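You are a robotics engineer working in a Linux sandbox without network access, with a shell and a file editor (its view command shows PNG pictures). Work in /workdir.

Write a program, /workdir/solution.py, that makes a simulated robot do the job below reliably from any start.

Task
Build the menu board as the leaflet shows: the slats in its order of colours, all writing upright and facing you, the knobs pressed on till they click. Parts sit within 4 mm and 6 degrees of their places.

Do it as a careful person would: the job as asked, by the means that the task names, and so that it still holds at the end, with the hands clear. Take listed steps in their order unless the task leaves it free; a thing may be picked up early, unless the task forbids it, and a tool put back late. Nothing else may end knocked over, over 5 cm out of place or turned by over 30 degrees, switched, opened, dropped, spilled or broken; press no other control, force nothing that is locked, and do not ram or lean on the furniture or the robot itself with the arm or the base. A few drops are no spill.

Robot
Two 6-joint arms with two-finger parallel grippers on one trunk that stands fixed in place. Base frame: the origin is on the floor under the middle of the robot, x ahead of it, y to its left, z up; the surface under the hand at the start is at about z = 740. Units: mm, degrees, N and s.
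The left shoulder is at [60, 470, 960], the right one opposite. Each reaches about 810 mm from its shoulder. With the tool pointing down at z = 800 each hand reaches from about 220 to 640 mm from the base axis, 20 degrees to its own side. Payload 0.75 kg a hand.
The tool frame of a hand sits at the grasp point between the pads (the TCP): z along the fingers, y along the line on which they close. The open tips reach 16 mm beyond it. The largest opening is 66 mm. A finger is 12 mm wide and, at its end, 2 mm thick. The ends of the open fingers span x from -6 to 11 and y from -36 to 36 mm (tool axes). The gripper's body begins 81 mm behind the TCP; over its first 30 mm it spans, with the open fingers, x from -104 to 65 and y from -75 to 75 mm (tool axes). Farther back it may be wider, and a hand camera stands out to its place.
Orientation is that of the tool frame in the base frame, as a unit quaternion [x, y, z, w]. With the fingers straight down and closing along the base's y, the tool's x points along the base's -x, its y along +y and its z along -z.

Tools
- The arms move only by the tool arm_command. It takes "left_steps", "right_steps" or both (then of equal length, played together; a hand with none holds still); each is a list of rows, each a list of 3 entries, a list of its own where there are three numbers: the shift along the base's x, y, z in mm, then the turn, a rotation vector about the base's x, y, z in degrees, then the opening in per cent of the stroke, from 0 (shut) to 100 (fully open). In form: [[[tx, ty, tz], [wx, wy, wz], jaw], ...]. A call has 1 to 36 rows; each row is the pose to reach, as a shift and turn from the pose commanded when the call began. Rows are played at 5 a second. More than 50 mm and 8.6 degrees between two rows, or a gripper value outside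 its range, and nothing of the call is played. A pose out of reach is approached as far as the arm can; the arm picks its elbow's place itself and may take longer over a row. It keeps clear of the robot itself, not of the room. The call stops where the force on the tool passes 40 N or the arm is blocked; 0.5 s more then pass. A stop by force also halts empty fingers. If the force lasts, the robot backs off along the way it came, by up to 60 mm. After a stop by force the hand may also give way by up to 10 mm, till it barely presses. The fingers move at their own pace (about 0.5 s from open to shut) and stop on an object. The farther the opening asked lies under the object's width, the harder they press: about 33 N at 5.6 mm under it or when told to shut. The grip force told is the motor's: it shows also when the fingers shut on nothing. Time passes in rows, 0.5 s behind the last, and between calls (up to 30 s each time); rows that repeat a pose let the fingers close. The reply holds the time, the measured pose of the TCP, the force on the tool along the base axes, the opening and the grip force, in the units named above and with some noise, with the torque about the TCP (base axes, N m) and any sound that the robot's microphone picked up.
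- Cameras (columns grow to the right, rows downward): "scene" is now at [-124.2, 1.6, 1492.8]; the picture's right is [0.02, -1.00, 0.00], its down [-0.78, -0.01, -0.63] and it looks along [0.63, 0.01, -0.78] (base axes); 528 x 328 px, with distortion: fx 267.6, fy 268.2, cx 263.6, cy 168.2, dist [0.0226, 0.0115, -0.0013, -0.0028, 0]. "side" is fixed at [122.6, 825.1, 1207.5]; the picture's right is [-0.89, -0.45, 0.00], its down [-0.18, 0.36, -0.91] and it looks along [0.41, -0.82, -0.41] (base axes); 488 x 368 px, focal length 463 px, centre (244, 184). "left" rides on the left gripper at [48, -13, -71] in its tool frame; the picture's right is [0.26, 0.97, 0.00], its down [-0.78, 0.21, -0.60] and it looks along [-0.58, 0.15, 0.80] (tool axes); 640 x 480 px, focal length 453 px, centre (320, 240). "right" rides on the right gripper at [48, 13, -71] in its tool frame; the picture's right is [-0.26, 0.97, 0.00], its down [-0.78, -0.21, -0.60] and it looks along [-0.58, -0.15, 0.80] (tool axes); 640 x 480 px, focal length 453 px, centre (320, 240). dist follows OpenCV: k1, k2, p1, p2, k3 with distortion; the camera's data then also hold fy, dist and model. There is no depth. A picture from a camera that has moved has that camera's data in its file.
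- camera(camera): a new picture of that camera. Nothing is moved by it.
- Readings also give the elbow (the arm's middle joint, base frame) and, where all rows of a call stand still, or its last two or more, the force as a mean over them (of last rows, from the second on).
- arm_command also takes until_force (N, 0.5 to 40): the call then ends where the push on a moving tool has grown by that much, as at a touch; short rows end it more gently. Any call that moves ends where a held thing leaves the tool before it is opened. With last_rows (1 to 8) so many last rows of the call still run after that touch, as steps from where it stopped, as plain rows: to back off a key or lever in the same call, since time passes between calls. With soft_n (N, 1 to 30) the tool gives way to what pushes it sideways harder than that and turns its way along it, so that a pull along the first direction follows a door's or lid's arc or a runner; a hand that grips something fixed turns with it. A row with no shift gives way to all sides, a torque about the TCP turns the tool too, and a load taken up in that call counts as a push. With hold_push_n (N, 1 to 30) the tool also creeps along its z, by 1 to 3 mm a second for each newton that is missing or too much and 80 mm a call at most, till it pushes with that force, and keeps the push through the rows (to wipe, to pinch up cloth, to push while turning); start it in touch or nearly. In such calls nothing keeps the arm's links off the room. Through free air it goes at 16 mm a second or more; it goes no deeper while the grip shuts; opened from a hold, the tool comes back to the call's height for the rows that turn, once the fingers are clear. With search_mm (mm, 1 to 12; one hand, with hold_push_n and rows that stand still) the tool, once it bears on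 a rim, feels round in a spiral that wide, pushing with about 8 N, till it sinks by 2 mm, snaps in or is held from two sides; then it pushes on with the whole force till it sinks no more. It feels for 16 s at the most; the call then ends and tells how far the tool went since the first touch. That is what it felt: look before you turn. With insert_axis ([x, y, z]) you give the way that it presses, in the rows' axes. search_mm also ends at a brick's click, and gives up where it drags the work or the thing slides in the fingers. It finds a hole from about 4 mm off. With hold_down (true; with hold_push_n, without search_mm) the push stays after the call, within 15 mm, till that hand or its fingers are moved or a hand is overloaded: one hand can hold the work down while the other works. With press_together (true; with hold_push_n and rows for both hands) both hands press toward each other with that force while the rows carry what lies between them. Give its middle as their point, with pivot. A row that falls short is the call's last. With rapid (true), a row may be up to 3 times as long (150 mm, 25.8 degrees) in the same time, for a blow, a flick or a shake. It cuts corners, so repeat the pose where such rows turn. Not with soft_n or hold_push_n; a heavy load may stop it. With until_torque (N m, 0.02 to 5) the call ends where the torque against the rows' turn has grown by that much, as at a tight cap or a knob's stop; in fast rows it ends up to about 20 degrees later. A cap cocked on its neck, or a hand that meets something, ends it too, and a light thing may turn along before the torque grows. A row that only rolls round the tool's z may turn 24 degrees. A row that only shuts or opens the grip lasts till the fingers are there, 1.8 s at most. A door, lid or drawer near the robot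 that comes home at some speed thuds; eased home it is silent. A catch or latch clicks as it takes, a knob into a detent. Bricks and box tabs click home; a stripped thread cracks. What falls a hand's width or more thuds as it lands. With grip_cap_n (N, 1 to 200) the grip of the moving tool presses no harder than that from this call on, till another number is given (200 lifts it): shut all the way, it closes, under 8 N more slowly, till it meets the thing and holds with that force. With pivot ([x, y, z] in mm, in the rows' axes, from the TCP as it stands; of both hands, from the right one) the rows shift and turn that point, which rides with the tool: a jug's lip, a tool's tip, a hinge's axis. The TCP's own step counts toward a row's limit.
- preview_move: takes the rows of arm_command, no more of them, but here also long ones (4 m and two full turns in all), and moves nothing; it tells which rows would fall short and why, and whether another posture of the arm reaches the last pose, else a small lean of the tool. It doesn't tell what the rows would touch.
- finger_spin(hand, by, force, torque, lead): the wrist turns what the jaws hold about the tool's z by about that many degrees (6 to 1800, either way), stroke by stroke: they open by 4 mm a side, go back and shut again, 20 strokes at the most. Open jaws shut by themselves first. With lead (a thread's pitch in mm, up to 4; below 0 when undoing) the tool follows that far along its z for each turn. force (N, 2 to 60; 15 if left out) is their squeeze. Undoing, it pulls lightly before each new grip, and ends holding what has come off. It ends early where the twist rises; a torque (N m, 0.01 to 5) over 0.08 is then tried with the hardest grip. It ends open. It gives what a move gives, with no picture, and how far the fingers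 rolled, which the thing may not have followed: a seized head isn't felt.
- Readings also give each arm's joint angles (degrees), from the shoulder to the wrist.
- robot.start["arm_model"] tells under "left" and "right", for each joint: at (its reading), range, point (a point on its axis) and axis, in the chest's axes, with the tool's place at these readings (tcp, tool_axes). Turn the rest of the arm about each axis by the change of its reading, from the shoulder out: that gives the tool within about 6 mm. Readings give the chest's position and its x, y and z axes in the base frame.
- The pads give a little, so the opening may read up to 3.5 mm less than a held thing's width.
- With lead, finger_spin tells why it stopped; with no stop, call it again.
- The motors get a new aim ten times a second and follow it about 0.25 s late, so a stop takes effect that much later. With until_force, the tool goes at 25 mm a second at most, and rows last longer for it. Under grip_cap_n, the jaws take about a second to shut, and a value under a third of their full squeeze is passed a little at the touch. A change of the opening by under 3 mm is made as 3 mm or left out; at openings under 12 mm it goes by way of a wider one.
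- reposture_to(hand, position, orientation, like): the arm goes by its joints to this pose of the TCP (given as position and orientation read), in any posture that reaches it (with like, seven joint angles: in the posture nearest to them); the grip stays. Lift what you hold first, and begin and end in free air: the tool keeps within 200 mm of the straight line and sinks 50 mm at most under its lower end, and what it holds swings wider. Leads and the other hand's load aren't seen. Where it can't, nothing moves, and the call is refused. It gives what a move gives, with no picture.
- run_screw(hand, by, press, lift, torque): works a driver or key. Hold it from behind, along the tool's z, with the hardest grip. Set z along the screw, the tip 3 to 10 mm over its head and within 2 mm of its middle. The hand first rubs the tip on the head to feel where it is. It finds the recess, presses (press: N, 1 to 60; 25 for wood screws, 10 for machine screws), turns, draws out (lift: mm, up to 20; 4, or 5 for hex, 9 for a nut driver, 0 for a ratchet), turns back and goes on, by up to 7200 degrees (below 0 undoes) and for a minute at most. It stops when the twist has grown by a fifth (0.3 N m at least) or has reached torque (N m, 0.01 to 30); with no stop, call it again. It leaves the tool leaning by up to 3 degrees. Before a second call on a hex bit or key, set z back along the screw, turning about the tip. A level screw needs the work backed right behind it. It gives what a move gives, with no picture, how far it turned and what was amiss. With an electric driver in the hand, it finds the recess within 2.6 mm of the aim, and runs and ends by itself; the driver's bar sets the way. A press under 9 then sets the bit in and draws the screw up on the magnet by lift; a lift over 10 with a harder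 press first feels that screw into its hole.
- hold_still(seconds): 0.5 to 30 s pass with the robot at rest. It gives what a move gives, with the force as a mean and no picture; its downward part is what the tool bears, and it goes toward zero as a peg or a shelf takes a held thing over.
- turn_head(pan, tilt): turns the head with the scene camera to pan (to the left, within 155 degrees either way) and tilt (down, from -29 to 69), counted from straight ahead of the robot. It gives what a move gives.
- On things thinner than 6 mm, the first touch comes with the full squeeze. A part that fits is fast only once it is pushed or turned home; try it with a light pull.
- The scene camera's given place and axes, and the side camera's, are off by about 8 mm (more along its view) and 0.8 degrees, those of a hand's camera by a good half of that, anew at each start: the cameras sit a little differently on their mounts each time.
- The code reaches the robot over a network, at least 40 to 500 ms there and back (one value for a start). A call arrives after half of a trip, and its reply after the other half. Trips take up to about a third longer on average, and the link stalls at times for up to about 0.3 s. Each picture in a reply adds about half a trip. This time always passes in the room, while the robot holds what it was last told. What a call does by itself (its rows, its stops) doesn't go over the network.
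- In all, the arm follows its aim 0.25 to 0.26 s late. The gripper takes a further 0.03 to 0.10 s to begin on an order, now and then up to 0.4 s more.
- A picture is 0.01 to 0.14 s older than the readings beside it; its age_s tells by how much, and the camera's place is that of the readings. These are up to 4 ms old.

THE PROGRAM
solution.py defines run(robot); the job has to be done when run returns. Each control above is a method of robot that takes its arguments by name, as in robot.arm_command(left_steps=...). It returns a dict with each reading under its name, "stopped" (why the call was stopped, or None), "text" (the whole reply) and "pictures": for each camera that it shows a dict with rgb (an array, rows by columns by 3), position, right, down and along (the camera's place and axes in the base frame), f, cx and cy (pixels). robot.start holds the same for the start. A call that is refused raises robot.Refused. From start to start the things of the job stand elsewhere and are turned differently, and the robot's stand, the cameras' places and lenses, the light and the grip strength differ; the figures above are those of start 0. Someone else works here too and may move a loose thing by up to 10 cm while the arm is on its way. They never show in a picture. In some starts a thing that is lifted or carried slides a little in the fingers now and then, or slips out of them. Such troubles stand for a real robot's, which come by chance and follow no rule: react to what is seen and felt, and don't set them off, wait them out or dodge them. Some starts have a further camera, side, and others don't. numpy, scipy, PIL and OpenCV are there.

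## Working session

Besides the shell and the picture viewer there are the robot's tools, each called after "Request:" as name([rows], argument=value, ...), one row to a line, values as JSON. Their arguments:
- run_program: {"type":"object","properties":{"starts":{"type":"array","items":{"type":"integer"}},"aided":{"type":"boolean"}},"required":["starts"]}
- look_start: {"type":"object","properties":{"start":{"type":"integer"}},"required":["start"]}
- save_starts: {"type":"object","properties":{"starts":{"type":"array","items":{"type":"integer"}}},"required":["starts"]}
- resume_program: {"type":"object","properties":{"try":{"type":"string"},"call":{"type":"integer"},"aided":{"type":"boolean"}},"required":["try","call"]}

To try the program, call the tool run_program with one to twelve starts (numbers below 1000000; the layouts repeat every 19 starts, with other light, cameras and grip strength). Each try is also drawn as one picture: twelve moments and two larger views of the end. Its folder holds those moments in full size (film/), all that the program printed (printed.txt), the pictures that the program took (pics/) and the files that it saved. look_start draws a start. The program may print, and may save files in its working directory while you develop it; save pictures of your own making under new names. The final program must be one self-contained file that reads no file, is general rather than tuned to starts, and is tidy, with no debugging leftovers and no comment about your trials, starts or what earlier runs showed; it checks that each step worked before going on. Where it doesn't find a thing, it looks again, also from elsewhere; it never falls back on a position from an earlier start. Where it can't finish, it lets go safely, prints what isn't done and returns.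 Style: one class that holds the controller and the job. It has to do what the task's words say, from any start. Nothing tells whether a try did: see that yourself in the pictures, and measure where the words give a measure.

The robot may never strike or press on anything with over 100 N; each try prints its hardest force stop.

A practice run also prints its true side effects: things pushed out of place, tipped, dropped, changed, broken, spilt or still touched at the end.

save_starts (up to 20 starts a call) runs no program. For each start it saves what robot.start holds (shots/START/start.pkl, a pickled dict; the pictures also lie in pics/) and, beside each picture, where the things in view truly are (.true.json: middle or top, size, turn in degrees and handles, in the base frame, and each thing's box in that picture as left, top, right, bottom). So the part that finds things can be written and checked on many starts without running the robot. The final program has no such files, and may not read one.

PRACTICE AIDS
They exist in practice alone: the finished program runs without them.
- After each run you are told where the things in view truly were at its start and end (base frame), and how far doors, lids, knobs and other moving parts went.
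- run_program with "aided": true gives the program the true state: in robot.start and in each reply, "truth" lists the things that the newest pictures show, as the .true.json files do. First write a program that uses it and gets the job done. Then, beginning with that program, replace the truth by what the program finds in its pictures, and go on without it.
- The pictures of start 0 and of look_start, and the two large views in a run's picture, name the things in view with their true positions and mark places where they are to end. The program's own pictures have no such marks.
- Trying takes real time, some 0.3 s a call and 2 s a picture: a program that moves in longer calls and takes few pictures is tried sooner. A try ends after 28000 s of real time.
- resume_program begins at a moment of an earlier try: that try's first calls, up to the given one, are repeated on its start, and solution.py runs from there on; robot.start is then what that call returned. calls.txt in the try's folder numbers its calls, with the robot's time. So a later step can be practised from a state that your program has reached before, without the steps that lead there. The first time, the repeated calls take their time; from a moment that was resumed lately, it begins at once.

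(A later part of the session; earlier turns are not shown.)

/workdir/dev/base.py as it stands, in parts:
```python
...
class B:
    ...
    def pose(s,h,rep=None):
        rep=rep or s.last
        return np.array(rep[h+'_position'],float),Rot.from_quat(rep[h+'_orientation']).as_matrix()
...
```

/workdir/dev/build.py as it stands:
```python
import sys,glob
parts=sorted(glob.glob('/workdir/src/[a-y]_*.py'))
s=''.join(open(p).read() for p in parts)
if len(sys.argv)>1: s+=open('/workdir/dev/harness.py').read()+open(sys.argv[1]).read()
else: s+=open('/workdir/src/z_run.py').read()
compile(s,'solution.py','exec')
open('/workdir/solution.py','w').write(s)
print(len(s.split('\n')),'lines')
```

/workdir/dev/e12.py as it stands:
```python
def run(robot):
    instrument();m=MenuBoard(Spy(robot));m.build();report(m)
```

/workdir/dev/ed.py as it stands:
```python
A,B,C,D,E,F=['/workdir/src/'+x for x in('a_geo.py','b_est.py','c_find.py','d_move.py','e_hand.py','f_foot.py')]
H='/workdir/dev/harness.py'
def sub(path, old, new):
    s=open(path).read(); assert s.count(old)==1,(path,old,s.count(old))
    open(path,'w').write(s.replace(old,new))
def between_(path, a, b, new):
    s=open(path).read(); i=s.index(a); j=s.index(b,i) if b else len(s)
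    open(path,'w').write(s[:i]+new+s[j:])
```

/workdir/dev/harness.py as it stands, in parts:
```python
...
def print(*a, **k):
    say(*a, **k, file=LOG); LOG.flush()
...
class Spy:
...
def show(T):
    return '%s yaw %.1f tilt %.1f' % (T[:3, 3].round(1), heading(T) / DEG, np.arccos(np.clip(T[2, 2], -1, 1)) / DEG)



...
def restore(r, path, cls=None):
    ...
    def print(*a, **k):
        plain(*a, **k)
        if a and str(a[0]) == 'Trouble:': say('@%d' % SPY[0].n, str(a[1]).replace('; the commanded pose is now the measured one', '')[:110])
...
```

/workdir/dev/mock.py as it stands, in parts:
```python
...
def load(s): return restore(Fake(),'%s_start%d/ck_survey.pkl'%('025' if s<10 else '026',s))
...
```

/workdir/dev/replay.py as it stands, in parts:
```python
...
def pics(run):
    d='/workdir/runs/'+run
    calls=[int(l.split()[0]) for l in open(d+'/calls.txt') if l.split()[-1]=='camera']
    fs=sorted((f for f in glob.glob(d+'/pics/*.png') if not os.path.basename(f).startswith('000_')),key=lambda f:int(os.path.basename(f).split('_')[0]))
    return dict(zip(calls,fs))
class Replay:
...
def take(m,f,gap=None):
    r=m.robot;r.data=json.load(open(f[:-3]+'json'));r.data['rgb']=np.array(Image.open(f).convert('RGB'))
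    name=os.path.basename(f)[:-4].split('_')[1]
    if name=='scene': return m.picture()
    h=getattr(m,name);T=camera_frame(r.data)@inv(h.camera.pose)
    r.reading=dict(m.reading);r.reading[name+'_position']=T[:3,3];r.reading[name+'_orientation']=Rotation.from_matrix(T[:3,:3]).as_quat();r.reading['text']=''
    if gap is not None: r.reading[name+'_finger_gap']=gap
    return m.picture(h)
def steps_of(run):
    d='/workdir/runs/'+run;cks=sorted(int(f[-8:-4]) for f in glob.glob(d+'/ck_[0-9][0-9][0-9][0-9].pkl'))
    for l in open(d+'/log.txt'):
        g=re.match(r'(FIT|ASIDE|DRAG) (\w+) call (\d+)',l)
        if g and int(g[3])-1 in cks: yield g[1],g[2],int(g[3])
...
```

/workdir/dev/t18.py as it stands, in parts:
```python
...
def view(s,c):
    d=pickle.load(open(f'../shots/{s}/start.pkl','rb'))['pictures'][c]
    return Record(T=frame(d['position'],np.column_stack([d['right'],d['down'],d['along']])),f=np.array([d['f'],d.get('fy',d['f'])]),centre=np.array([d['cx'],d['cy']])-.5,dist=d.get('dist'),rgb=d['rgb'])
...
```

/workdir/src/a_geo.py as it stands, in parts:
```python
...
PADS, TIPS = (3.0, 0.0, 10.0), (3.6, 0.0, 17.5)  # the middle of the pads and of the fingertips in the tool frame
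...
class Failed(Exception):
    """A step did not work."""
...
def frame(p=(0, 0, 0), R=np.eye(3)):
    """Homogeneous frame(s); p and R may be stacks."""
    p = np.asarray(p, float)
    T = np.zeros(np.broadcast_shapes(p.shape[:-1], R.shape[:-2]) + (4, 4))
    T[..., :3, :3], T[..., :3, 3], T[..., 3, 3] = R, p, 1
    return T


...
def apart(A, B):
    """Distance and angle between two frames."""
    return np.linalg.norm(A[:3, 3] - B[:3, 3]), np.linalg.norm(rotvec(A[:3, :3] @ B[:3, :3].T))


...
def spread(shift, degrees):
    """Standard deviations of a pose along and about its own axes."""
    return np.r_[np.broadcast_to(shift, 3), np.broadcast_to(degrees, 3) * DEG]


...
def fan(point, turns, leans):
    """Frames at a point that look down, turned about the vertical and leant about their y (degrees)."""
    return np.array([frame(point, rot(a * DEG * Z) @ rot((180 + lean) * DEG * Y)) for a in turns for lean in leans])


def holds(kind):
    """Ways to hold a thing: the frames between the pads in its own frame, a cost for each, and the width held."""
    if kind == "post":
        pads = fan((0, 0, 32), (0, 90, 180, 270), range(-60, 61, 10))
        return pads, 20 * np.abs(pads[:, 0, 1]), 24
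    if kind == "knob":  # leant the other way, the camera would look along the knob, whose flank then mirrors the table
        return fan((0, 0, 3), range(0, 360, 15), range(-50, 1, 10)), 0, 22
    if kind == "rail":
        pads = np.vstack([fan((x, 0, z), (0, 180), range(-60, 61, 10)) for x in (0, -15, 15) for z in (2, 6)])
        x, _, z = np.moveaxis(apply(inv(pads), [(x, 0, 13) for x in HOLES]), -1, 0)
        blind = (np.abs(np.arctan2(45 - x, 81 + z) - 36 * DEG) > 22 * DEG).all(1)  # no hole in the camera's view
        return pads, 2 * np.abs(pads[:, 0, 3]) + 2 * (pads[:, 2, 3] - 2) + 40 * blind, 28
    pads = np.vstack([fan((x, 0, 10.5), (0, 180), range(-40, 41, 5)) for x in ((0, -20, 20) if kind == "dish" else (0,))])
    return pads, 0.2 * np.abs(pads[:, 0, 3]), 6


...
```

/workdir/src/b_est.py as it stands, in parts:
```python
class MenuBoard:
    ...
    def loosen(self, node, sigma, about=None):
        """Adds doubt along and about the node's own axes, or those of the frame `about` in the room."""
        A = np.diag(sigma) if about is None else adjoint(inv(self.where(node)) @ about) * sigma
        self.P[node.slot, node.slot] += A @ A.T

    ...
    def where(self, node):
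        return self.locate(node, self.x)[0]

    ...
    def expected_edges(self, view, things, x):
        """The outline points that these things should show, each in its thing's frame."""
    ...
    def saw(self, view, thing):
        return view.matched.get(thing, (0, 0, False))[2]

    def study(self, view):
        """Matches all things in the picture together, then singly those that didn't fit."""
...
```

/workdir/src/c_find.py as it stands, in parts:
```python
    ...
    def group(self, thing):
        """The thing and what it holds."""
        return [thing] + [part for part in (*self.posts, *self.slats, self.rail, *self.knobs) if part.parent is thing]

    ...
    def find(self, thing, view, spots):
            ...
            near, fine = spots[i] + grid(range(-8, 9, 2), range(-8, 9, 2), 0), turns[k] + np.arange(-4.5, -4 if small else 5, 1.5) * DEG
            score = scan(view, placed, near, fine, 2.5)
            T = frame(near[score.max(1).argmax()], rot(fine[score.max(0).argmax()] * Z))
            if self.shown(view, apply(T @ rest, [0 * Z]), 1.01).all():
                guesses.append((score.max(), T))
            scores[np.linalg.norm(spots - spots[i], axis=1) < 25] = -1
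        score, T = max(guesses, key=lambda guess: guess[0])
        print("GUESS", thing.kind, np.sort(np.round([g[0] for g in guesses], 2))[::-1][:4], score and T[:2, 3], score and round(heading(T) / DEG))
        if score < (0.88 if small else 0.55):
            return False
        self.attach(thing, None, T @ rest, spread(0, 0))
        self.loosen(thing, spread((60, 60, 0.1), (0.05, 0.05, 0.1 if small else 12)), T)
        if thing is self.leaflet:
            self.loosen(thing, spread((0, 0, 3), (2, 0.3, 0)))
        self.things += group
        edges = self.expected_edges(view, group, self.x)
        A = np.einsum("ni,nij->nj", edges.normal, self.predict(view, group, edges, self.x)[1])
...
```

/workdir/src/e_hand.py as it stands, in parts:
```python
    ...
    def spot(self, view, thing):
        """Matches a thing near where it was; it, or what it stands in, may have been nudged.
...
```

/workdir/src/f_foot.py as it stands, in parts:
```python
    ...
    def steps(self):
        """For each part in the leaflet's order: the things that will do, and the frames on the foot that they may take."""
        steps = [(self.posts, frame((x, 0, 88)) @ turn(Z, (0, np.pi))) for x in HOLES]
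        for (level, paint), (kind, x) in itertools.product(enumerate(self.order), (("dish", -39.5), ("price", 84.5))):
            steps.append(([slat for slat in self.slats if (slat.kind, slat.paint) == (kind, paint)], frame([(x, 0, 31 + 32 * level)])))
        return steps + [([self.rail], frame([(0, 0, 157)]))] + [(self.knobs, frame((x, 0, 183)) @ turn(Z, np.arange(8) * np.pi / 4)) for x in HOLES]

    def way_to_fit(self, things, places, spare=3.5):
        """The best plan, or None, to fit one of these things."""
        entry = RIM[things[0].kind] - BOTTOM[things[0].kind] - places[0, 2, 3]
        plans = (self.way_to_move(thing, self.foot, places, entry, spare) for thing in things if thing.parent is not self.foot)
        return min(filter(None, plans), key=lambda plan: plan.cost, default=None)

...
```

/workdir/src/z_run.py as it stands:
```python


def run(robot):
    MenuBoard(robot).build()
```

```bash
cd /workdir; python3 - <<'E'
exec(open('/workdir/dev/ed.py').read())
sub(C,"        if score < (0.88 if small else 0.55):","        if score < (0.88 if small else 0.35 if thing is self.foot and self.fitted else 0.55):")
sub(A,'''        pads = fan((0, 0, 32), (0, 90, 180, 270), range(-60, 61, 10))
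        return pads, 20 * np.abs(pads[:, 0, 1]), 24
''','''        pads = np.vstack([fan((0, 0, z), (0, 90, 180, 270), range(-60, 61, 10)) for z in (26, 32)])
        return pads, 20 * np.abs(pads[:, 0, 1]) + 2 * (pads[:, 2, 3] - 26), 24
''')
E
cat > dev/t43.py <<'E'
exec(open('/workdir/dev/replay.py').read())
for run in sys.argv[1:]:
    for what,kind,n in steps_of(run):
        if what!='FIT' or kind not in('post','rail'): continue
        m=restore(Replay(),'%s/ck_%04d.pkl'%(run,n-1))
        if any(h.load for h in m.hands): continue
        p=m.way_to_fit(*m.steps()[len(m.fitted)],1);pads=p.grip@frame(PADS)
        print(run[-2:],kind,p.hand.name,'cost %.0f'%p.cost,show(pads))
E
cd dev; (python3 t43.py 035_start44 035_start45 035_start46 035_start47 032_start34 032_start37 032_start38 032_start39 >/tmp/o1.txt 2>&1 &  python3 t43.py 035_start48 035_start49 035_start50 035_start51 032_start40 032_start41 032_start42 032_start43 > /tmp/o2.txt 2>&1; wait); cat /tmp/o1.txt /tmp/o2.txt | sed 's/  */ /g' | paste - - 
```

```text
44 post right cost 18 [ 0. 0. 26.] yaw 180.0 tilt 130.0	44 post right cost 3 [ 0. 0. 26.] yaw 180.0 tilt 160.0
44 post right cost 3 [ 0. 0. 26.] yaw -0.0 tilt 170.0	44 rail right cost 3 [0. 0. 2.] yaw 180.0 tilt 160.0
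45 post right cost 25 [ 0. 0. 26.] yaw 180.0 tilt 120.0	45 post right cost 3 [ 0. 0. 26.] yaw 180.0 tilt 160.0
45 post right cost 3 [ 0. 0. 26.] yaw -0.0 tilt 170.0	45 rail left cost 2 [0. 0. 2.] yaw 180.0 tilt 170.0
46 post right cost 17 [ 0. 0. 26.] yaw 180.0 tilt 140.0	46 post right cost 3 [ 0. 0. 26.] yaw 180.0 tilt 160.0
46 post right cost 23 [ 0. 0. 26.] yaw -90.0 tilt 160.0	46 rail right cost 33 [0. 0. 2.] yaw 180.0 tilt 160.0
47 post right cost 12 [ 0. 0. 26.] yaw 180.0 tilt 150.0	47 post right cost 3 [ 0. 0. 26.] yaw 180.0 tilt 160.0
47 post right cost 4 [ 0. 0. 26.] yaw -0.0 tilt 160.0	47 rail left cost 12 [0. 0. 2.] yaw 180.0 tilt 160.0
34 post right cost 3 [ 0. 0. 26.] yaw 180.0 tilt 160.0	34 post right cost 2 [ 0. 0. 26.] yaw -0.0 tilt 170.0
34 post right cost 3 [ 0. 0. 26.] yaw 180.0 tilt 170.0	34 rail right cost 45 [0. 0. 2.] yaw -0.0 tilt 170.0
37 post right cost 14 [ 0. 0. 26.] yaw -0.0 tilt 140.0	37 post right cost 3 [ 0. 0. 26.] yaw 180.0 tilt 160.0
37 post right cost 2 [ 0. 0. 26.] yaw 180.0 tilt 170.0	37 rail left cost 2 [0. 0. 2.] yaw 180.0 tilt 170.0
38 post right cost 12 [ 0. 0. 26.] yaw 180.0 tilt 140.0	38 post right cost 3 [ 0. 0. 26.] yaw -0.0 tilt 170.0
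38 post right cost 2 [ 0. 0. 26.] yaw -0.0 tilt 170.0	38 rail left cost 1 [0. 0. 2.] yaw 180.0 tilt 170.0
39 post right cost 24 [ 0. 0. 26.] yaw 180.0 tilt 130.0	39 post right cost 3 [ 0. 0. 26.] yaw 180.0 tilt 160.0
39 post right cost 4 [ 0. 0. 26.] yaw 180.0 tilt 160.0	39 rail left cost 35 [0. 0. 2.] yaw 180.0 tilt 150.0
48 post right cost 14 [ 0. 0. 26.] yaw -0.0 tilt 140.0	48 post right cost 3 [ 0. 0. 26.] yaw 180.0 tilt 160.0
48 post right cost 3 [ 0. 0. 26.] yaw 180.0 tilt 170.0	48 rail left cost 13 [0. 0. 2.] yaw 180.0 tilt 160.0
49 post right cost 24 [ 0. 0. 26.] yaw 180.0 tilt 130.0	49 post right cost 3 [ 0. 0. 26.] yaw -0.0 tilt 160.0
49 post right cost 3 [ 0. 0. 26.] yaw 180.0 tilt 170.0	49 rail left cost 4 [0. 0. 2.] yaw 180.0 tilt 160.0
50 post right cost 12 [ 0. 0. 26.] yaw 180.0 tilt 140.0	50 post right cost 3 [ 0. 0. 26.] yaw 180.0 tilt 160.0
50 post right cost 3 [ 0. 0. 26.] yaw -0.0 tilt 170.0	50 rail left cost 43 [0. 0. 2.] yaw -0.0 tilt 160.0
51 post right cost 18 [ 0. 0. 26.] yaw 180.0 tilt 130.0	51 post right cost 3 [ 0. 0. 26.] yaw -0.0 tilt 170.0
51 post right cost 2 [ 0. 0. 26.] yaw -0.0 tilt 170.0	51 rail right cost 3 [0. 0. 2.] yaw 180.0 tilt 160.0
40 post right cost 7 [ 0. 0. 26.] yaw 180.0 tilt 150.0	40 post right cost 3 [ 0. 0. 26.] yaw 180.0 tilt 160.0
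40 post right cost 3 [ 0. 0. 26.] yaw -0.0 tilt 170.0	40 rail left cost 5 [0. 0. 2.] yaw 180.0 tilt 160.0
41 post right cost 18 [ 0. 0. 26.] yaw 180.0 tilt 130.0	41 post right cost 3 [ 0. 0. 26.] yaw 180.0 tilt 160.0
41 post right cost 3 [ 0. 0. 26.] yaw 180.0 tilt 170.0	41 rail left cost 5 [0. 0. 2.] yaw 180.0 tilt 170.0
41 rail left cost 10 [0. 0. 2.] yaw 180.0 tilt 170.0	42 post right cost 11 [ 0. 0. 26.] yaw -0.0 tilt 150.0
42 post right cost 3 [ 0. 0. 26.] yaw 180.0 tilt 160.0	42 post right cost 3 [ 0. 0. 26.] yaw -0.0 tilt 170.0
42 rail right cost 1 [0. 0. 2.] yaw 180.0 tilt 170.0	43 post right cost 11 [ 0. 0. 26.] yaw 180.0 tilt 150.0
43 post right cost 3 [ 0. 0. 26.] yaw -0.0 tilt 170.0	43 post right cost 2 [ 0. 0. 26.] yaw 180.0 tilt 170.0
43 rail right cost 1 [0. 0. 2.] yaw 180.0 tilt 170.0	
```

```bash
cd /workdir; sed -i 's/+ 40 \* blind/+ 100 * blind/' src/a_geo.py; cd dev; python3 t43.py 035_start50 032_start34 | grep rail; sed -i 's/+ 100 \* blind/+ 40 * blind/' ../src/a_geo.py
```

```text
50 rail left cost 103 [0. 0. 2.] yaw -0.0 tilt 160.0
34 rail left cost 83 [-15.   0.   2.] yaw 180.0 tilt 150.0
```

```bash
cd /workdir; python3 - <<'E'
import pickle,numpy as np
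R=sum((pickle.load(open(f,'rb')) for f in('/tmp/r1.pkl','/tmp/r2.pkl')),[])
print([(int(x[5][2]),int(x[5][3])) for x in R if x[2]=='rail' and x[3]==1])
print([(int(x[5][2]),int(x[5][3])) for x in R if x[2]=='rail' and x[3]==2])
E
cat > dev/t44.py <<'E'
exec(open('/workdir/dev/replay.py').read())
rng=np.random.default_rng(0)
for run in sys.argv[1:]:
    P=pics(run);calls=sorted(P);seen=collections.Counter()
    for what,kind,n in steps_of(run):
        seen[kind]+=1
        if seen[kind]>2 or kind=='knob': continue
        out=[]
        for d in (0,-60,45,90):
            m=restore(Replay(),'%s/ck_%04d.pkl'%(run,n-1))
            if any(h.load for h in m.hands) or n not in P: continue
            m.study(take(m,P[n]));i=calls.index(n);ok=''
            for k in (1,2):
                v=take(m,P[calls[i+k]],{'foot':27,'post':42,'rail':46,'knob':40}.get(kind,24))
                if not v.hand: break
                if k==1:
                    t=min((t for t in m.things if t.kind==kind and t not in m.fitted),key=lambda t:np.linalg.norm((m.where(t)-m.where(v.hand.tool))[:2,3]))
                    root=t.parent or t;T0=m.where(t);root.pose=root.pose@frame(d*(Y if kind=='post' else X))
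                try: m.spot(v,t);ok+='+'
                except Failed: ok+='-';break
            out.append(ok+('(%.0f)'%apart(m.where(t),T0)[0] if ok=='++' else ''))
        print(run[-2:],kind,out,flush=True)
E
cd dev; (timeout 560 python3 t44.py 035_start44 035_start47 >/tmp/o1.txt 2>&1 &  timeout 560 python3 t44.py 035_start50 035_start51 > /tmp/o2.txt 2>&1; wait); cat /tmp/o1.txt /tmp/o2.txt
```

```text
[(8, 8), (28, 28), (29, 29), (15, 15), (29, 29), (22, 22), (0, 29), (28, 28), (29, 29), (29, 29), (29, 29), (28, 28), (10, 10), (27, 27), (4, 9), (17, 17), (11, 11), (29, 29), (0, 11), (21, 21), (5, 5), (29, 29), (0, 27), (27, 27), (29, 29), (32, 32), (22, 22), (31, 31)]
[(14, 14), (29, 29), (29, 29), (11, 11), (33, 33), (0, 0), (29, 29), (30, 30), (33, 33), (29, 29), (29, 29), (14, 14), (30, 30), (0, 0), (19, 21), (5, 5), (31, 31), (0, 14), (0, 0), (0, 0), (35, 35), (32, 32), (33, 33), (13, 13), (26, 26), (14, 14)]
44 foot ['++(1)', '-', '-', '-']
44 post ['++(0)', '++(81)', '-', '-']
44 post ['++(2)', '-', '-', '-']
44 dish ['++(2)', '+-', '-', '-']
44 price ['++(1)', '-', '-', '-']
44 dish ['++(1)', '+-', '-', '-']
44 price ['++(1)', '-', '-', '-']
44 rail ['++(0)', '-', '-', '-']
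47 rail ['++(1)', '-', '-', '++(78)']
47 foot ['++(2)', '-', '-', '-']
47 foot ['++(1)', '-', '-', '-']
47 post ['++(1)', '++(57)', '++(45)', '++(88)']
47 post ['++(2)', '++(79)', '-', '-']
47 dish ['++(0)', '+-', '-', '-']
47 price ['++(1)', '-', '-', '-']
47 dish ['++(1)', '+-', '-', '-']
47 price ['++(1)', '-', '-', '-']
47 rail ['++(2)', '-', '-', '-']
50 rail ['++(0)', '-', '-', '-']
50 foot ['++(2)', '-', '-', '-']
50 foot ['++(2)', '-', '-', '-']
50 post ['++(0)', '++(81)', '-', '++(81)']
50 post ['++(2)', '-', '-', '++(79)']
50 dish ['++(1)', '+-', '-', '-']
50 price ['++(0)', '-', '-', '-']
50 dish ['++(1)', '-', '-', '-']
50 price ['++(1)', '-', '-', '-']
50 rail ['++(0)', '-', '-', '-']
51 rail ['++(0)', '-', '++(28)', '++(79)']
51 foot ['++(1)', '-', '-', '-']
51 foot ['++(1)', '-', '-', '-']
51 post ['++(1)', '++(61)', '++(45)', '++(92)']
51 post ['++(0)', '-', '-', '-']
51 dish ['++(2)', '+-', '-', '-']
51 price ['++(1)', '-', '-', '-']
51 dish ['++(3)', '-', '-', '++(86)']
51 price ['++(1)', '-', '++(1)', '-']
51 rail ['-', '++(57)', '++(22)', '-']
```

```bash
cd /workdir; python3 - <<'E'
import pickle,numpy as np
R=sum((pickle.load(open(f,'rb')) for f in('/tmp/r1.pkl','/tmp/r2.pkl')),[])
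for kind in ('foot','rail','post','dish','price','knob'):
    print(kind,np.sort([x[5][0]/x[5][1] for x in R if x[2]==kind and x[4] and x[5][1]>25])[:8].round(2))
E
sed -i "s/try: m.spot(v,t);ok+='+'/try: m.spot(v,t);ok+='+%.2f'%(v.matched.get(t,(0,))[0]\/max(1,v.matched.get(t,(0,0))[1]))/; s/if ok=='++' else/if '-' not in ok else/; s/if seen\[kind\]>2 or kind=='knob'/if seen[kind]>2 or kind not in('rail','dish')/; s/for d in (0,-60,45,90)/for d in (-85,-60,45,60,80)/" dev/t44.py; cd dev; (timeout 560 python3 t44.py 035_start44 035_start47 035_start45 035_start46 >/tmp/o1.txt 2>&1 &  timeout 560 python3 t44.py 035_start50 035_start51 035_start48 035_start49 > /tmp/o2.txt 2>&1; wait); cat /tmp/o1.txt /tmp/o2.txt
```

```text
foot [0.8  0.84 0.85 0.86 0.86 0.86 0.86 0.87]
rail [0.79 0.88 0.9  0.97 0.98 0.99 1.   1.  ]
post [0.86 0.88 0.94 0.95 0.95 0.95 0.95 0.95]
dish [0.75 0.78 0.81 0.86 0.86 0.87 0.88 0.88]
price [0.83 0.85 0.86 0.88 0.91 0.92 0.92 0.92]
knob [0.69 0.69 0.7  0.71 0.74 0.75 0.76 0.79]
44 dish ['-', '+0.79-', '-', '-', '-']
44 dish ['-', '+0.71-', '-', '-', '-']
44 rail ['+0.80+0.80(79)', '-', '-', '-', '+0.93+0.97(80)']
47 rail ['+0.93+0.93(80)', '-', '-', '+0.79-', '+0.79+0.98(78)']
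47 dish ['-', '+0.70-', '-', '-', '-']
47 dish ['-', '+0.72-', '-', '-', '-']
47 rail ['-', '-', '-', '-', '-']
45 rail ['+0.88+0.89(81)', '-', '-', '-', '+0.82+0.99(79)']
45 dish ['+0.00+0.67(77)', '+0.69-', '-', '-', '-']
45 dish ['+0.00+0.65(78)', '+0.76-', '-', '-', '-']
45 rail ['+0.94+0.92(79)', '-', '-', '-', '+0.63+0.63(79)']
46 dish ['-', '+0.78-', '-', '-', '-']
46 dish ['+0.00+0.72(78)', '+0.69-', '-', '-', '-']
46 rail ['+0.78+0.78(78)', '-', '-', '-', '+0.93+0.93(80)']
50 rail ['-', '-', '-', '-', '-']
50 dish ['+0.81-', '+0.64-', '-', '-', '-']
50 dish ['+0.00+0.68(83)', '-', '-', '-', '-']
50 rail ['+0.90+0.86(79)', '-', '-', '-', '-']
51 rail ['+0.95+0.93(79)', '-', '+0.78+0.87(28)', '-', '+0.82+0.89(80)']
51 dish ['-', '+0.68-', '-', '-', '-']
51 dish ['-', '-', '-', '-', '+0.66-']
51 rail ['+1.00+1.00(57)', '+1.00+1.00(57)', '+0.87+1.00(22)', '+0.82+1.00(60)', '+0.80+1.00(80)']
48 rail ['(76)', '(76)', '(76)', '(76)', '(76)']
48 rail ['+0.81+0.84(77)', '-', '-', '-', '+0.95+1.00(79)']
48 dish ['-', '+0.79+0.68(60)', '-', '-', '-']
48 dish ['-', '+0.77-', '-', '-', '-']
49 dish ['+0.00-', '+0.66-', '-', '-', '-']
49 dish ['-', '-', '-', '+0.60-', '-']
49 rail ['+0.89-', '-', '-', '-', '-']
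```

```bash
cd /workdir; python3 - <<'E'
exec(open('/workdir/dev/ed.py').read())
between_(E,'''        """Matches a thing near where it was;''','''    def close_on''','''        """Matches a thing, and what it stands in, near where it was. Where it shows next to no outline itself, the things that it is
        together with stand in for it. From so near one hole looks like the next, so a wider search waits for a view from farther off."""
        root = thing.parent or thing
        for shift, angle in ((1.5, 0.7), (8, 4)):
            self.loosen(root, spread((shift, shift, 0), (0, 0, angle)))
            if shift > 2 and not self.setbacks:
                break
            plain = self.study(view).matched.get(thing, (0, 0))[1] > 25
            if root not in view.slid and any(self.saw(view, member) for member in ([thing] if plain else self.group(root))):
                return
        root.sure = thing.sure = False
        raise Failed(f"the {thing.kind} isn't where it was")

''')
E
cat > dev/t45.py <<'E'
exec(open('/workdir/dev/replay.py').read())
tot=0
for run in sys.argv[1:]:
    P=pics(run);calls=sorted(P)
    for what,kind,n in steps_of(run):
        m=restore(Replay(),'%s/ck_%04d.pkl'%(run,n-1));m.setbacks=0
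        if any(h.load for h in m.hands) or n not in P: continue
        m.study(take(m,P[n]));i=calls.index(n);tot+=1
        for k in (1,2):
            v=take(m,P[calls[i+k]],{'foot':27,'post':42,'rail':46,'knob':40}.get(kind,24))
            if not v.hand: break
            t=min((t for t in m.things if t.kind==kind and t not in m.fitted),key=lambda t:np.linalg.norm((m.where(t)-m.where(v.hand.tool))[:2,3]))
            if k==1:
                m.loosen(t, spread((1, 0.5, 0), (0, 0, 0.4)))
                if len(m.expected_edges(v,m.group(t.parent or t),m.x).owner)<=25: continue
            try: m.spot(v,t)
            except Failed: print(run,calls[i+k],kind,k,v.matched.get(t),[x.kind for x in v.slid],flush=True);break
print(tot)
E
cd dev; (timeout 570 python3 t45.py 035_start44 035_start47 035_start45 035_start46 032_start38 032_start40 >/tmp/o1.txt 2>&1 &  timeout 570 python3 t45.py 035_start50 035_start51 035_start48 035_start49 032_start39 032_start43 > /tmp/o2.txt 2>&1; wait); cat /tmp/o1.txt /tmp/o2.txt
```

```text
035_start45 112 foot 2 (np.float64(0.0), np.int64(92), np.False_) ['foot']
035_start51 523 rail 1 (np.float64(153.0), np.int64(194), np.False_) ['rail']
035_start49 598 knob 2 (np.float64(0.0), np.int64(55), np.False_) ['knob']
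```

```bash
cd /workdir; python3 dev/build.py dev/e12.py
```

```text
1787 lines
```

Request:
run_program(starts=[51,52,53,54,55,56,57,58,59,60], aided=true)

```text
start 51: the program ran to its end; ended at 1170 s after 728 calls; force stops 0; side effects: none; picture: runs/036_start51/film.png
truly, at the start (base frame, mm): menu board foot middle [496.0, 82.0, 755.0], turned -141.0 degrees; grooved post middle [349.0, -331.0, 839.0], turned -87.0 degrees; grooved post middle [429.0, -327.0, 839.0], turned -87.0 degrees; grooved post middle [509.0, -323.0, 839.0], turned -87.0 degrees; dish slat middle [399.0, 356.0, 761.0], turned -73.0 degrees; dish slat middle [284.0, 321.0, 761.0], turned -73.0 degrees; dish slat middle [456.0, 374.0, 761.0], turned -73.0 degrees; dish slat middle [342.0, 338.0, 761.0], turned -73.0 degrees; price slat middle [434.0, -148.0, 761.0], turned -82.0 degrees; price slat middle [553.0, -131.0, 761.0], turned -82.0 degrees; price slat middle [375.0, -156.0, 761.0], turned -82.0 degrees; price slat middle [494.0, -139.0, 761.0], turned -82.0 degrees; top rail middle [307.0, 58.0, 753.0], turned 89.0 degrees; post knob middle [250.0, -7.0, 753.0], turned 163.0 degrees; post knob middle [257.0, 70.0, 753.0], turned 140.0 degrees; post knob middle [459.0, -447.0, 753.0], turned -38.0 degrees
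truly, at the end (base frame, mm): menu board foot middle [386.0, 57.0, 755.0], turned -90.0 degrees; grooved post middle [386.0, 181.0, 843.0], turned 90.0 degrees; grooved post middle [387.0, -66.0, 843.0], turned 90.0 degrees; grooved post middle [387.0, 12.0, 843.0], turned 90.0 degrees; dish slat middle [386.0, 97.0, 786.0], turned -90.0 degrees; dish slat middle [386.0, 97.0, 818.0], turned -90.0 degrees; dish slat middle [386.0, 97.0, 849.0], turned -90.0 degrees; dish slat middle [386.0, 97.0, 881.0], turned -90.0 degrees; price slat middle [387.0, -27.0, 786.0], turned -89.0 degrees; price slat middle [387.0, -27.0, 818.0], turned -89.0 degrees; price slat middle [387.0, -27.0, 849.0], turned -90.0 degrees; price slat middle [387.0, -27.0, 881.0], turned -90.0 degrees; top rail middle [387.0, 57.0, 912.0], turned -90.0 degrees; post knob middle [386.0, 181.0, 938.0], turned 168.0 degrees; post knob middle [387.0, 12.0, 938.0], turned -79.0 degrees; post knob middle [387.0, -66.0, 938.0], turned -33.0 degrees
END fitted 15 pressed [True, True, True] calls 727

start 52: the program ran to its end; ended at 1052 s after 679 calls; force stops 0; side effects: none; picture: runs/036_start52/film.png
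truly, at the start (base frame, mm): menu board foot middle [442.0, -4.0, 755.0], turned -95.0 degrees; grooved post middle [274.0, -356.0, 839.0], turned -88.0 degrees; grooved post middle [354.0, -352.0, 839.0], turned -88.0 degrees; grooved post middle [434.0, -349.0, 839.0], turned -88.0 degrees; dish slat middle [378.0, 276.0, 761.0], turned -73.0 degrees; dish slat middle [263.0, 241.0, 761.0], turned -73.0 degrees; dish slat middle [435.0, 293.0, 761.0], turned -73.0 degrees; dish slat middle [320.0, 258.0, 761.0], turned -73.0 degrees; price slat middle [380.0, -242.0, 761.0], turned -82.0 degrees; price slat middle [499.0, -226.0, 761.0], turned -82.0 degrees; price slat middle [321.0, -250.0, 761.0], turned -82.0 degrees; price slat middle [440.0, -234.0, 761.0], turned -82.0 degrees; top rail middle [238.0, -58.0, 753.0], turned 80.0 degrees; post knob middle [379.0, -457.0, 753.0], turned -68.0 degrees; post knob middle [345.0, -103.0, 753.0], turned -130.0 degrees; post knob middle [288.0, -486.0, 753.0], turned -34.0 degrees
truly, at the end (base frame, mm): menu board foot middle [437.0, -4.0, 755.0], turned -91.0 degrees; grooved post middle [434.0, -128.0, 843.0], turned 89.0 degrees; grooved post middle [441.0, 120.0, 843.0], turned -91.0 degrees; grooved post middle [436.0, -48.0, 843.0], turned -91.0 degrees; dish slat middle [439.0, 35.0, 786.0], turned -92.0 degrees; dish slat middle [439.0, 36.0, 818.0], turned -92.0 degrees; dish slat middle [439.0, 36.0, 849.0], turned -91.0 degrees; dish slat middle [439.0, 36.0, 881.0], turned -91.0 degrees; price slat middle [436.0, -88.0, 786.0], turned -91.0 degrees; price slat middle [435.0, -89.0, 818.0], turned -91.0 degrees; price slat middle [436.0, -88.0, 849.0], turned -91.0 degrees; price slat middle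 [436.0, -88.0, 881.0], turned -91.0 degrees; top rail middle [438.0, -3.0, 912.0], turned -91.0 degrees; post knob middle [436.0, -48.0, 938.0], turned 74.0 degrees; post knob middle [441.0, 120.0, 938.0], turned -126.0 degrees; post knob middle [434.0, -128.0, 938.0], turned 55.0 degrees
END fitted 15 pressed [True, True, True] calls 678

start 53: the program ran to its end; ended at 6195 s after 2471 calls; force stops 0; side effects: none; picture: runs/036_start53/film.png
truly, at the start (base frame, mm): menu board foot middle [379.0, -63.0, 755.0], turned -7.0 degrees; grooved post middle [360.0, -480.0, 839.0], turned -87.0 degrees; grooved post middle [440.0, -477.0, 839.0], turned -87.0 degrees; grooved post middle [520.0, -473.0, 839.0], turned -87.0 degrees; dish slat middle [469.0, 167.0, 761.0], turned -91.0 degrees; dish slat middle [349.0, 169.0, 761.0], turned -91.0 degrees; dish slat middle [529.0, 165.0, 761.0], turned -91.0 degrees; dish slat middle [409.0, 168.0, 761.0], turned -91.0 degrees; price slat middle [437.0, -347.0, 761.0], turned -82.0 degrees; price slat middle [556.0, -329.0, 761.0], turned -82.0 degrees; price slat middle [378.0, -356.0, 761.0], turned -82.0 degrees; price slat middle [496.0, -338.0, 761.0], turned -82.0 degrees; top rail middle [613.0, -117.0, 753.0], turned 100.0 degrees; post knob middle [452.0, -257.0, 753.0], turned -145.0 degrees; post knob middle [325.0, -261.0, 753.0], turned 51.0 degrees; post knob middle [261.0, -477.0, 753.0], turned 155.0 degrees
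truly, at the end (base frame, mm): menu board foot middle [359.0, -103.0, 755.0], turned -62.0 degrees; grooved post middle [360.0, -480.0, 839.0], turned -87.0 degrees; grooved post middle [440.0, -477.0, 839.0], turned -87.0 degrees; grooved post middle [520.0, -473.0, 839.0], turned -87.0 degrees; dish slat middle [469.0, 167.0, 761.0], turned -91.0 degrees; dish slat middle [349.0, 169.0, 761.0], turned -91.0 degrees; dish slat middle [529.0, 165.0, 761.0], turned -91.0 degrees; dish slat middle [409.0, 168.0, 761.0], turned -91.0 degrees; price slat middle [437.0, -347.0, 761.0], turned -82.0 degrees; price slat middle [556.0, -329.0, 761.0], turned -82.0 degrees; price slat middle [378.0, -356.0, 761.0], turned -82.0 degrees; price slat middle [496.0, -338.0, 761.0], turned -82.0 degrees; top rail middle [630.0, -69.0, 753.0], turned 100.0 degrees; post knob middle [423.0, 312.0, 753.0], turned -52.0 degrees; post knob middle [293.0, -330.0, 753.0], turned -125.0 degrees; post knob middle [261.0, -477.0, 753.0], turned 155.0 degrees
@102 the rail isn't where it was
@212 no site for the foot
@241 no site for the foot
@248 no site for the foot
@252 no site for the foot
@258 no site for the foot
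END fitted 0 pressed [] calls 2470

start 54: the program ran to its end; ended at 1063 s after 733 calls; force stops 0; side effects: none; picture: runs/036_start54/film.png
truly, at the start (base frame, mm): menu board foot middle [531.0, -3.0, 755.0], turned -83.0 degrees; grooved post middle [360.0, -293.0, 839.0], turned -93.0 degrees; grooved post middle [439.0, -298.0, 839.0], turned -93.0 degrees; grooved post middle [519.0, -302.0, 839.0], turned -93.0 degrees; dish slat middle [503.0, 286.0, 761.0], turned -99.0 degrees; dish slat middle [385.0, 305.0, 761.0], turned -99.0 degrees; dish slat middle [563.0, 277.0, 761.0], turned -99.0 degrees; dish slat middle [444.0, 296.0, 761.0], turned -99.0 degrees; price slat middle [447.0, -215.0, 761.0], turned -90.0 degrees; price slat middle [567.0, -215.0, 761.0], turned -90.0 degrees; price slat middle [387.0, -215.0, 761.0], turned -90.0 degrees; price slat middle [507.0, -215.0, 761.0], turned -90.0 degrees; top rail middle [377.0, 52.0, 753.0], turned 69.0 degrees; post knob middle [288.0, -306.0, 753.0], turned -98.0 degrees; post knob middle [470.0, -398.0, 753.0], turned 42.0 degrees; post knob middle [415.0, -122.0, 753.0], turned 57.0 degrees
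truly, at the end (base frame, mm): menu board foot middle [381.0, 19.0, 755.0], turned -91.0 degrees; grooved post middle [380.0, -26.0, 843.0], turned -90.0 degrees; grooved post middle [382.0, 143.0, 843.0], turned -91.0 degrees; grooved post middle [379.0, -105.0, 843.0], turned -91.0 degrees; dish slat middle [382.0, 58.0, 786.0], turned -91.0 degrees; dish slat middle [381.0, 58.0, 818.0], turned -91.0 degrees; dish slat middle [382.0, 59.0, 849.0], turned -91.0 degrees; dish slat middle [381.0, 59.0, 881.0], turned -91.0 degrees; price slat middle [380.0, -64.0, 786.0], turned -91.0 degrees; price slat middle [380.0, -65.0, 818.0], turned -91.0 degrees; price slat middle [380.0, -65.0, 849.0], turned -91.0 degrees; price slat middle [381.0, -65.0, 881.0], turned -91.0 degrees; top rail middle [381.0, 19.0, 912.0], turned -91.0 degrees; post knob middle [379.0, -105.0, 938.0], turned 42.0 degrees; post knob middle [382.0, 143.0, 938.0], turned -4.0 degrees; post knob middle [380.0, -26.0, 938.0], turned 59.0 degrees
END fitted 15 pressed [True, True, True] calls 732

start 55: the program ran to its end; ended at 1243 s after 756 calls; force stops 0; side effects: none; picture: runs/036_start55/film.png
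truly, at the start (base frame, mm): menu board foot middle [524.0, 3.0, 755.0], turned 91.0 degrees; grooved post middle [341.0, -306.0, 839.0], turned -100.0 degrees; grooved post middle [420.0, -320.0, 839.0], turned -100.0 degrees; grooved post middle [499.0, -333.0, 839.0], turned -100.0 degrees; dish slat middle [460.0, 301.0, 761.0], turned -112.0 degrees; dish slat middle [349.0, 347.0, 761.0], turned -112.0 degrees; dish slat middle [515.0, 278.0, 761.0], turned -112.0 degrees; dish slat middle [404.0, 324.0, 761.0], turned -112.0 degrees; price slat middle [379.0, -216.0, 761.0], turned -87.0 degrees; price slat middle [499.0, -210.0, 761.0], turned -87.0 degrees; price slat middle [319.0, -218.0, 761.0], turned -87.0 degrees; price slat middle [439.0, -213.0, 761.0], turned -87.0 degrees; top rail middle [317.0, 28.0, 753.0], turned 91.0 degrees; post knob middle [553.0, -443.0, 753.0], turned -2.0 degrees; post knob middle [413.0, -3.0, 753.0], turned 51.0 degrees; post knob middle [412.0, -67.0, 753.0], turned 46.0 degrees
truly, at the end (base frame, mm): menu board foot middle [316.0, 35.0, 755.0], turned -90.0 degrees; grooved post middle [315.0, -89.0, 843.0], turned 89.0 degrees; grooved post middle [317.0, 160.0, 843.0], turned -90.0 degrees; grooved post middle [316.0, -9.0, 843.0], turned 90.0 degrees; dish slat middle [316.0, 74.0, 786.0], turned -90.0 degrees; dish slat middle [316.0, 75.0, 818.0], turned -90.0 degrees; dish slat middle [317.0, 74.0, 849.0], turned -90.0 degrees; dish slat middle [316.0, 75.0, 881.0], turned -90.0 degrees; price slat middle [316.0, -49.0, 786.0], turned -90.0 degrees; price slat middle [316.0, -49.0, 818.0], turned -90.0 degrees; price slat middle [316.0, -49.0, 849.0], turned -91.0 degrees; price slat middle [316.0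, -49.0, 881.0], turned -90.0 degrees; top rail middle [316.0, 35.0, 912.0], turned -90.0 degrees; post knob middle [316.0, -9.0, 938.0], turned 2.0 degrees; post knob middle [315.0, -89.0, 938.0], turned 56.0 degrees; post knob middle [317.0, 160.0, 938.0], turned 54.0 degrees
END fitted 15 pressed [True, True, True] calls 755

start 56: the program ran to its end; ended at 1579 s after 879 calls; force stops 0; side effects: none; picture: runs/036_start56/film.png
truly, at the start (base frame, mm): menu board foot middle [531.0, -10.0, 755.0], turned 77.0 degrees; grooved post middle [385.0, -373.0, 839.0], turned -112.0 degrees; grooved post middle [459.0, -403.0, 839.0], turned -112.0 degrees; grooved post middle [533.0, -433.0, 839.0], turned -112.0 degrees; dish slat middle [466.0, 308.0, 761.0], turned -67.0 degrees; dish slat middle [356.0, 260.0, 761.0], turned -67.0 degrees; dish slat middle [521.0, 332.0, 761.0], turned -67.0 degrees; dish slat middle [411.0, 284.0, 761.0], turned -67.0 degrees; price slat middle [363.0, -264.0, 761.0], turned -83.0 degrees; price slat middle [482.0, -250.0, 761.0], turned -83.0 degrees; price slat middle [303.0, -271.0, 761.0], turned -83.0 degrees; price slat middle [422.0, -257.0, 761.0], turned -83.0 degrees; top rail middle [323.0, -33.0, 753.0], turned -73.0 degrees; post knob middle [253.0, -501.0, 753.0], turned -166.0 degrees; post knob middle [313.0, -350.0, 753.0], turned 72.0 degrees; post knob middle [421.0, -138.0, 753.0], turned -33.0 degrees
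truly, at the end (base frame, mm): menu board foot middle [352.0, -7.0, 755.0], turned -90.0 degrees; grooved post middle [352.0, -52.0, 843.0], turned -90.0 degrees; grooved post middle [352.0, 117.0, 843.0], turned -90.0 degrees; grooved post middle [351.0, -131.0, 843.0], turned -90.0 degrees; dish slat middle [352.0, 32.0, 786.0], turned -90.0 degrees; dish slat middle [352.0, 32.0, 818.0], turned -90.0 degrees; dish slat middle [352.0, 32.0, 849.0], turned -90.0 degrees; dish slat middle [352.0, 32.0, 881.0], turned -90.0 degrees; price slat middle [352.0, -92.0, 786.0], turned -90.0 degrees; price slat middle [351.0, -92.0, 818.0], turned -90.0 degrees; price slat middle [352.0, -92.0, 849.0], turned -90.0 degrees; price slat middle [351.0, -92.0, 881.0], turned -90.0 degrees; top rail middle [353.0, -7.0, 912.0], turned -90.0 degrees; post knob middle [351.0, -131.0, 938.0], turned -32.0 degrees; post knob middle [352.0, -52.0, 938.0], turned 120.0 degrees; post knob middle [352.0, 117.0, 938.0], turned -22.0 degrees
@63 the knob isn't where it was
END fitted 15 pressed [True, True, True] calls 878

start 57: the program ran to its end; ended at 1205 s after 822 calls; force stops 0; side effects: none; picture: runs/036_start57/film.png
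truly, at the start (base frame, mm): menu board foot middle [556.0, -10.0, 755.0], turned -134.0 degrees; grooved post middle [346.0, -315.0, 839.0], turned -98.0 degrees; grooved post middle [425.0, -326.0, 839.0], turned -98.0 degrees; grooved post middle [505.0, -337.0, 839.0], turned -98.0 degrees; dish slat middle [458.0, 287.0, 761.0], turned -101.0 degrees; dish slat middle [340.0, 311.0, 761.0], turned -101.0 degrees; dish slat middle [517.0, 276.0, 761.0], turned -101.0 degrees; dish slat middle [399.0, 299.0, 761.0], turned -101.0 degrees; price slat middle [474.0, -229.0, 761.0], turned -95.0 degrees; price slat middle [593.0, -240.0, 761.0], turned -95.0 degrees; price slat middle [414.0, -224.0, 761.0], turned -95.0 degrees; price slat middle [534.0, -234.0, 761.0], turned -95.0 degrees; top rail middle [372.0, 30.0, 753.0], turned 95.0 degrees; post knob middle [658.0, -353.0, 753.0], turned -168.0 degrees; post knob middle [308.0, -64.0, 753.0], turned 155.0 degrees; post knob middle [309.0, -170.0, 753.0], turned -25.0 degrees
truly, at the end (base frame, mm): menu board foot middle [414.0, -6.0, 755.0], turned -90.0 degrees; grooved post middle [414.0, -130.0, 843.0], turned -89.0 degrees; grooved post middle [415.0, 118.0, 843.0], turned -90.0 degrees; grooved post middle [415.0, -51.0, 843.0], turned -90.0 degrees; dish slat middle [415.0, 34.0, 786.0], turned -90.0 degrees; dish slat middle [415.0, 33.0, 818.0], turned -90.0 degrees; dish slat middle [415.0, 34.0, 849.0], turned -90.0 degrees; dish slat middle [415.0, 34.0, 881.0], turned -90.0 degrees; price slat middle [415.0, -90.0, 786.0], turned -91.0 degrees; price slat middle [415.0, -90.0, 818.0], turned -90.0 degrees; price slat middle [414.0, -91.0, 849.0], turned -90.0 degrees; price slat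 middle [414.0, -90.0, 881.0], turned -90.0 degrees; top rail middle [415.0, -6.0, 912.0], turned -90.0 degrees; post knob middle [414.0, -130.0, 938.0], turned -163.0 degrees; post knob middle [415.0, -51.0, 938.0], turned -151.0 degrees; post knob middle [415.0, 118.0, 938.0], turned -22.0 degrees
@590 the left arm has no room where it should go
@595 the left arm has no room where it should go
@602 the left arm has no room where it should go
@607 the left arm has no room where it should go
@614 the left arm has no room where it should go
END fitted 15 pressed [True, True, True] calls 821

start 58: the program ran to its end; ended at 1121 s after 782 calls; force stops 0; side effects: none; picture: runs/036_start58/film.png
truly, at the start (base frame, mm): menu board foot middle [489.0, -10.0, 755.0], turned -96.0 degrees; grooved post middle [470.0, -324.0, 839.0], turned -97.0 degrees; grooved post middle [549.0, -334.0, 839.0], turned -97.0 degrees; grooved post middle [628.0, -344.0, 839.0], turned -97.0 degrees; dish slat middle [446.0, 352.0, 761.0], turned -93.0 degrees; dish slat middle [327.0, 357.0, 761.0], turned -93.0 degrees; dish slat middle [506.0, 350.0, 761.0], turned -93.0 degrees; dish slat middle [387.0, 355.0, 761.0], turned -93.0 degrees; price slat middle [410.0, -232.0, 761.0], turned -83.0 degrees; price slat middle [529.0, -217.0, 761.0], turned -83.0 degrees; price slat middle [350.0, -240.0, 761.0], turned -83.0 degrees; price slat middle [469.0, -225.0, 761.0], turned -83.0 degrees; top rail middle [249.0, 256.0, 753.0], turned -83.0 degrees; post knob middle [381.0, -38.0, 753.0], turned -160.0 degrees; post knob middle [393.0, 113.0, 753.0], turned 53.0 degrees; post knob middle [305.0, -406.0, 753.0], turned -129.0 degrees
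truly, at the end (base frame, mm): menu board foot middle [397.0, -10.0, 755.0], turned -91.0 degrees; grooved post middle [399.0, 114.0, 843.0], turned -91.0 degrees; grooved post middle [396.0, -55.0, 843.0], turned -91.0 degrees; grooved post middle [395.0, -134.0, 843.0], turned -91.0 degrees; dish slat middle [398.0, 29.0, 786.0], turned -91.0 degrees; dish slat middle [397.0, 29.0, 818.0], turned -91.0 degrees; dish slat middle [398.0, 29.0, 849.0], turned -91.0 degrees; dish slat middle [398.0, 30.0, 881.0], turned -91.0 degrees; price slat middle [395.0, -95.0, 786.0], turned -91.0 degrees; price slat middle [396.0, -94.0, 818.0], turned -91.0 degrees; price slat middle [396.0, -94.0, 849.0], turned -91.0 degrees; price slat middle [396.0, -94.0, 881.0], turned -91.0 degrees; top rail middle [396.0, -11.0, 912.0], turned -91.0 degrees; post knob middle [396.0, -55.0, 938.0], turned -158.0 degrees; post knob middle [399.0, 114.0, 938.0], turned 56.0 degrees; post knob middle [395.0, -134.0, 938.0], turned 16.0 degrees
END fitted 15 pressed [True, True, True] calls 781

start 59: the program ran to its end; ended at 1326 s after 775 calls; force stops 0; side effects: none; picture: runs/036_start59/film.png
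truly, at the start (base frame, mm): menu board foot middle [567.0, -58.0, 755.0], turned 65.0 degrees; grooved post middle [452.0, -409.0, 839.0], turned -95.0 degrees; grooved post middle [531.0, -415.0, 839.0], turned -95.0 degrees; grooved post middle [611.0, -422.0, 839.0], turned -95.0 degrees; dish slat middle [489.0, 313.0, 761.0], turned -75.0 degrees; dish slat middle [374.0, 282.0, 761.0], turned -75.0 degrees; dish slat middle [547.0, 329.0, 761.0], turned -75.0 degrees; dish slat middle [432.0, 297.0, 761.0], turned -75.0 degrees; price slat middle [554.0, -287.0, 761.0], turned -103.0 degrees; price slat middle [672.0, -313.0, 761.0], turned -103.0 degrees; price slat middle [496.0, -274.0, 761.0], turned -103.0 degrees; price slat middle [613.0, -300.0, 761.0], turned -103.0 degrees; top rail middle [285.0, 106.0, 753.0], turned 92.0 degrees; post knob middle [370.0, -65.0, 753.0], turned 42.0 degrees; post knob middle [383.0, -145.0, 753.0], turned -6.0 degrees; post knob middle [433.0, -101.0, 753.0], turned -163.0 degrees
truly, at the end (base frame, mm): menu board foot middle [338.0, 29.0, 755.0], turned -91.0 degrees; grooved post middle [340.0, 153.0, 843.0], turned -91.0 degrees; grooved post middle [337.0, -16.0, 843.0], turned -90.0 degrees; grooved post middle [336.0, -95.0, 843.0], turned -91.0 degrees; dish slat middle [338.0, 68.0, 786.0], turned -91.0 degrees; dish slat middle [338.0, 68.0, 818.0], turned -91.0 degrees; dish slat middle [338.0, 69.0, 849.0], turned -91.0 degrees; dish slat middle [338.0, 69.0, 881.0], turned -91.0 degrees; price slat middle [337.0, -55.0, 786.0], turned -90.0 degrees; price slat middle [336.0, -55.0, 818.0], turned -91.0 degrees; price slat middle [337.0, -55.0, 849.0], turned -91.0 degrees; price slat middle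 [337.0, -55.0, 881.0], turned -91.0 degrees; top rail middle [339.0, 28.0, 912.0], turned -91.0 degrees; post knob middle [337.0, -16.0, 938.0], turned 43.0 degrees; post knob middle [336.0, -95.0, 938.0], turned -8.0 degrees; post knob middle [340.0, 153.0, 938.0], turned -115.0 degrees
END fitted 15 pressed [True, True, True] calls 774

start 60: the program ran to its end; ended at 1144 s after 710 calls; force stops 0; side effects: none; picture: runs/036_start60/film.png
truly, at the start (base frame, mm): menu board foot middle [531.0, 21.0, 755.0], turned -67.0 degrees; grooved post middle [293.0, -332.0, 839.0], turned -89.0 degrees; grooved post middle [373.0, -330.0, 839.0], turned -89.0 degrees; grooved post middle [453.0, -328.0, 839.0], turned -89.0 degrees; dish slat middle [435.0, 326.0, 761.0], turned -53.0 degrees; dish slat middle [339.0, 253.0, 761.0], turned -53.0 degrees; dish slat middle [482.0, 362.0, 761.0], turned -53.0 degrees; dish slat middle [387.0, 290.0, 761.0], turned -53.0 degrees; price slat middle [357.0, -187.0, 761.0], turned -91.0 degrees; price slat middle [477.0, -189.0, 761.0], turned -91.0 degrees; price slat middle [297.0, -186.0, 761.0], turned -91.0 degrees; price slat middle [417.0, -188.0, 761.0], turned -91.0 degrees; top rail middle [353.0, 3.0, 753.0], turned 82.0 degrees; post knob middle [478.0, -438.0, 753.0], turned -141.0 degrees; post knob middle [599.0, -211.0, 753.0], turned -12.0 degrees; post knob middle [353.0, -424.0, 753.0], turned 130.0 degrees
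truly, at the end (base frame, mm): menu board foot middle [417.0, 20.0, 755.0], turned -90.0 degrees; grooved post middle [418.0, -104.0, 843.0], turned 90.0 degrees; grooved post middle [416.0, 144.0, 843.0], turned -89.0 degrees; grooved post middle [417.0, -25.0, 843.0], turned -90.0 degrees; dish slat middle [416.0, 59.0, 786.0], turned -90.0 degrees; dish slat middle [416.0, 60.0, 818.0], turned -89.0 degrees; dish slat middle [416.0, 60.0, 849.0], turned -89.0 degrees; dish slat middle [417.0, 60.0, 881.0], turned -90.0 degrees; price slat middle [417.0, -64.0, 786.0], turned -90.0 degrees; price slat middle [417.0, -64.0, 818.0], turned -89.0 degrees; price slat middle [417.0, -64.0, 849.0], turned -90.0 degrees; price slat middle [418.0, -64.0, 881.0], turned -89.0 degrees; top rail middle [416.0, 19.0, 912.0], turned -89.0 degrees; post knob middle [418.0, -105.0, 938.0], turned -144.0 degrees; post knob middle [416.0, 144.0, 938.0], turned -55.0 degrees; post knob middle [417.0, -25.0, 938.0], turned -92.0 degrees
END fitted 15 pressed [True, True, True] calls 709
```

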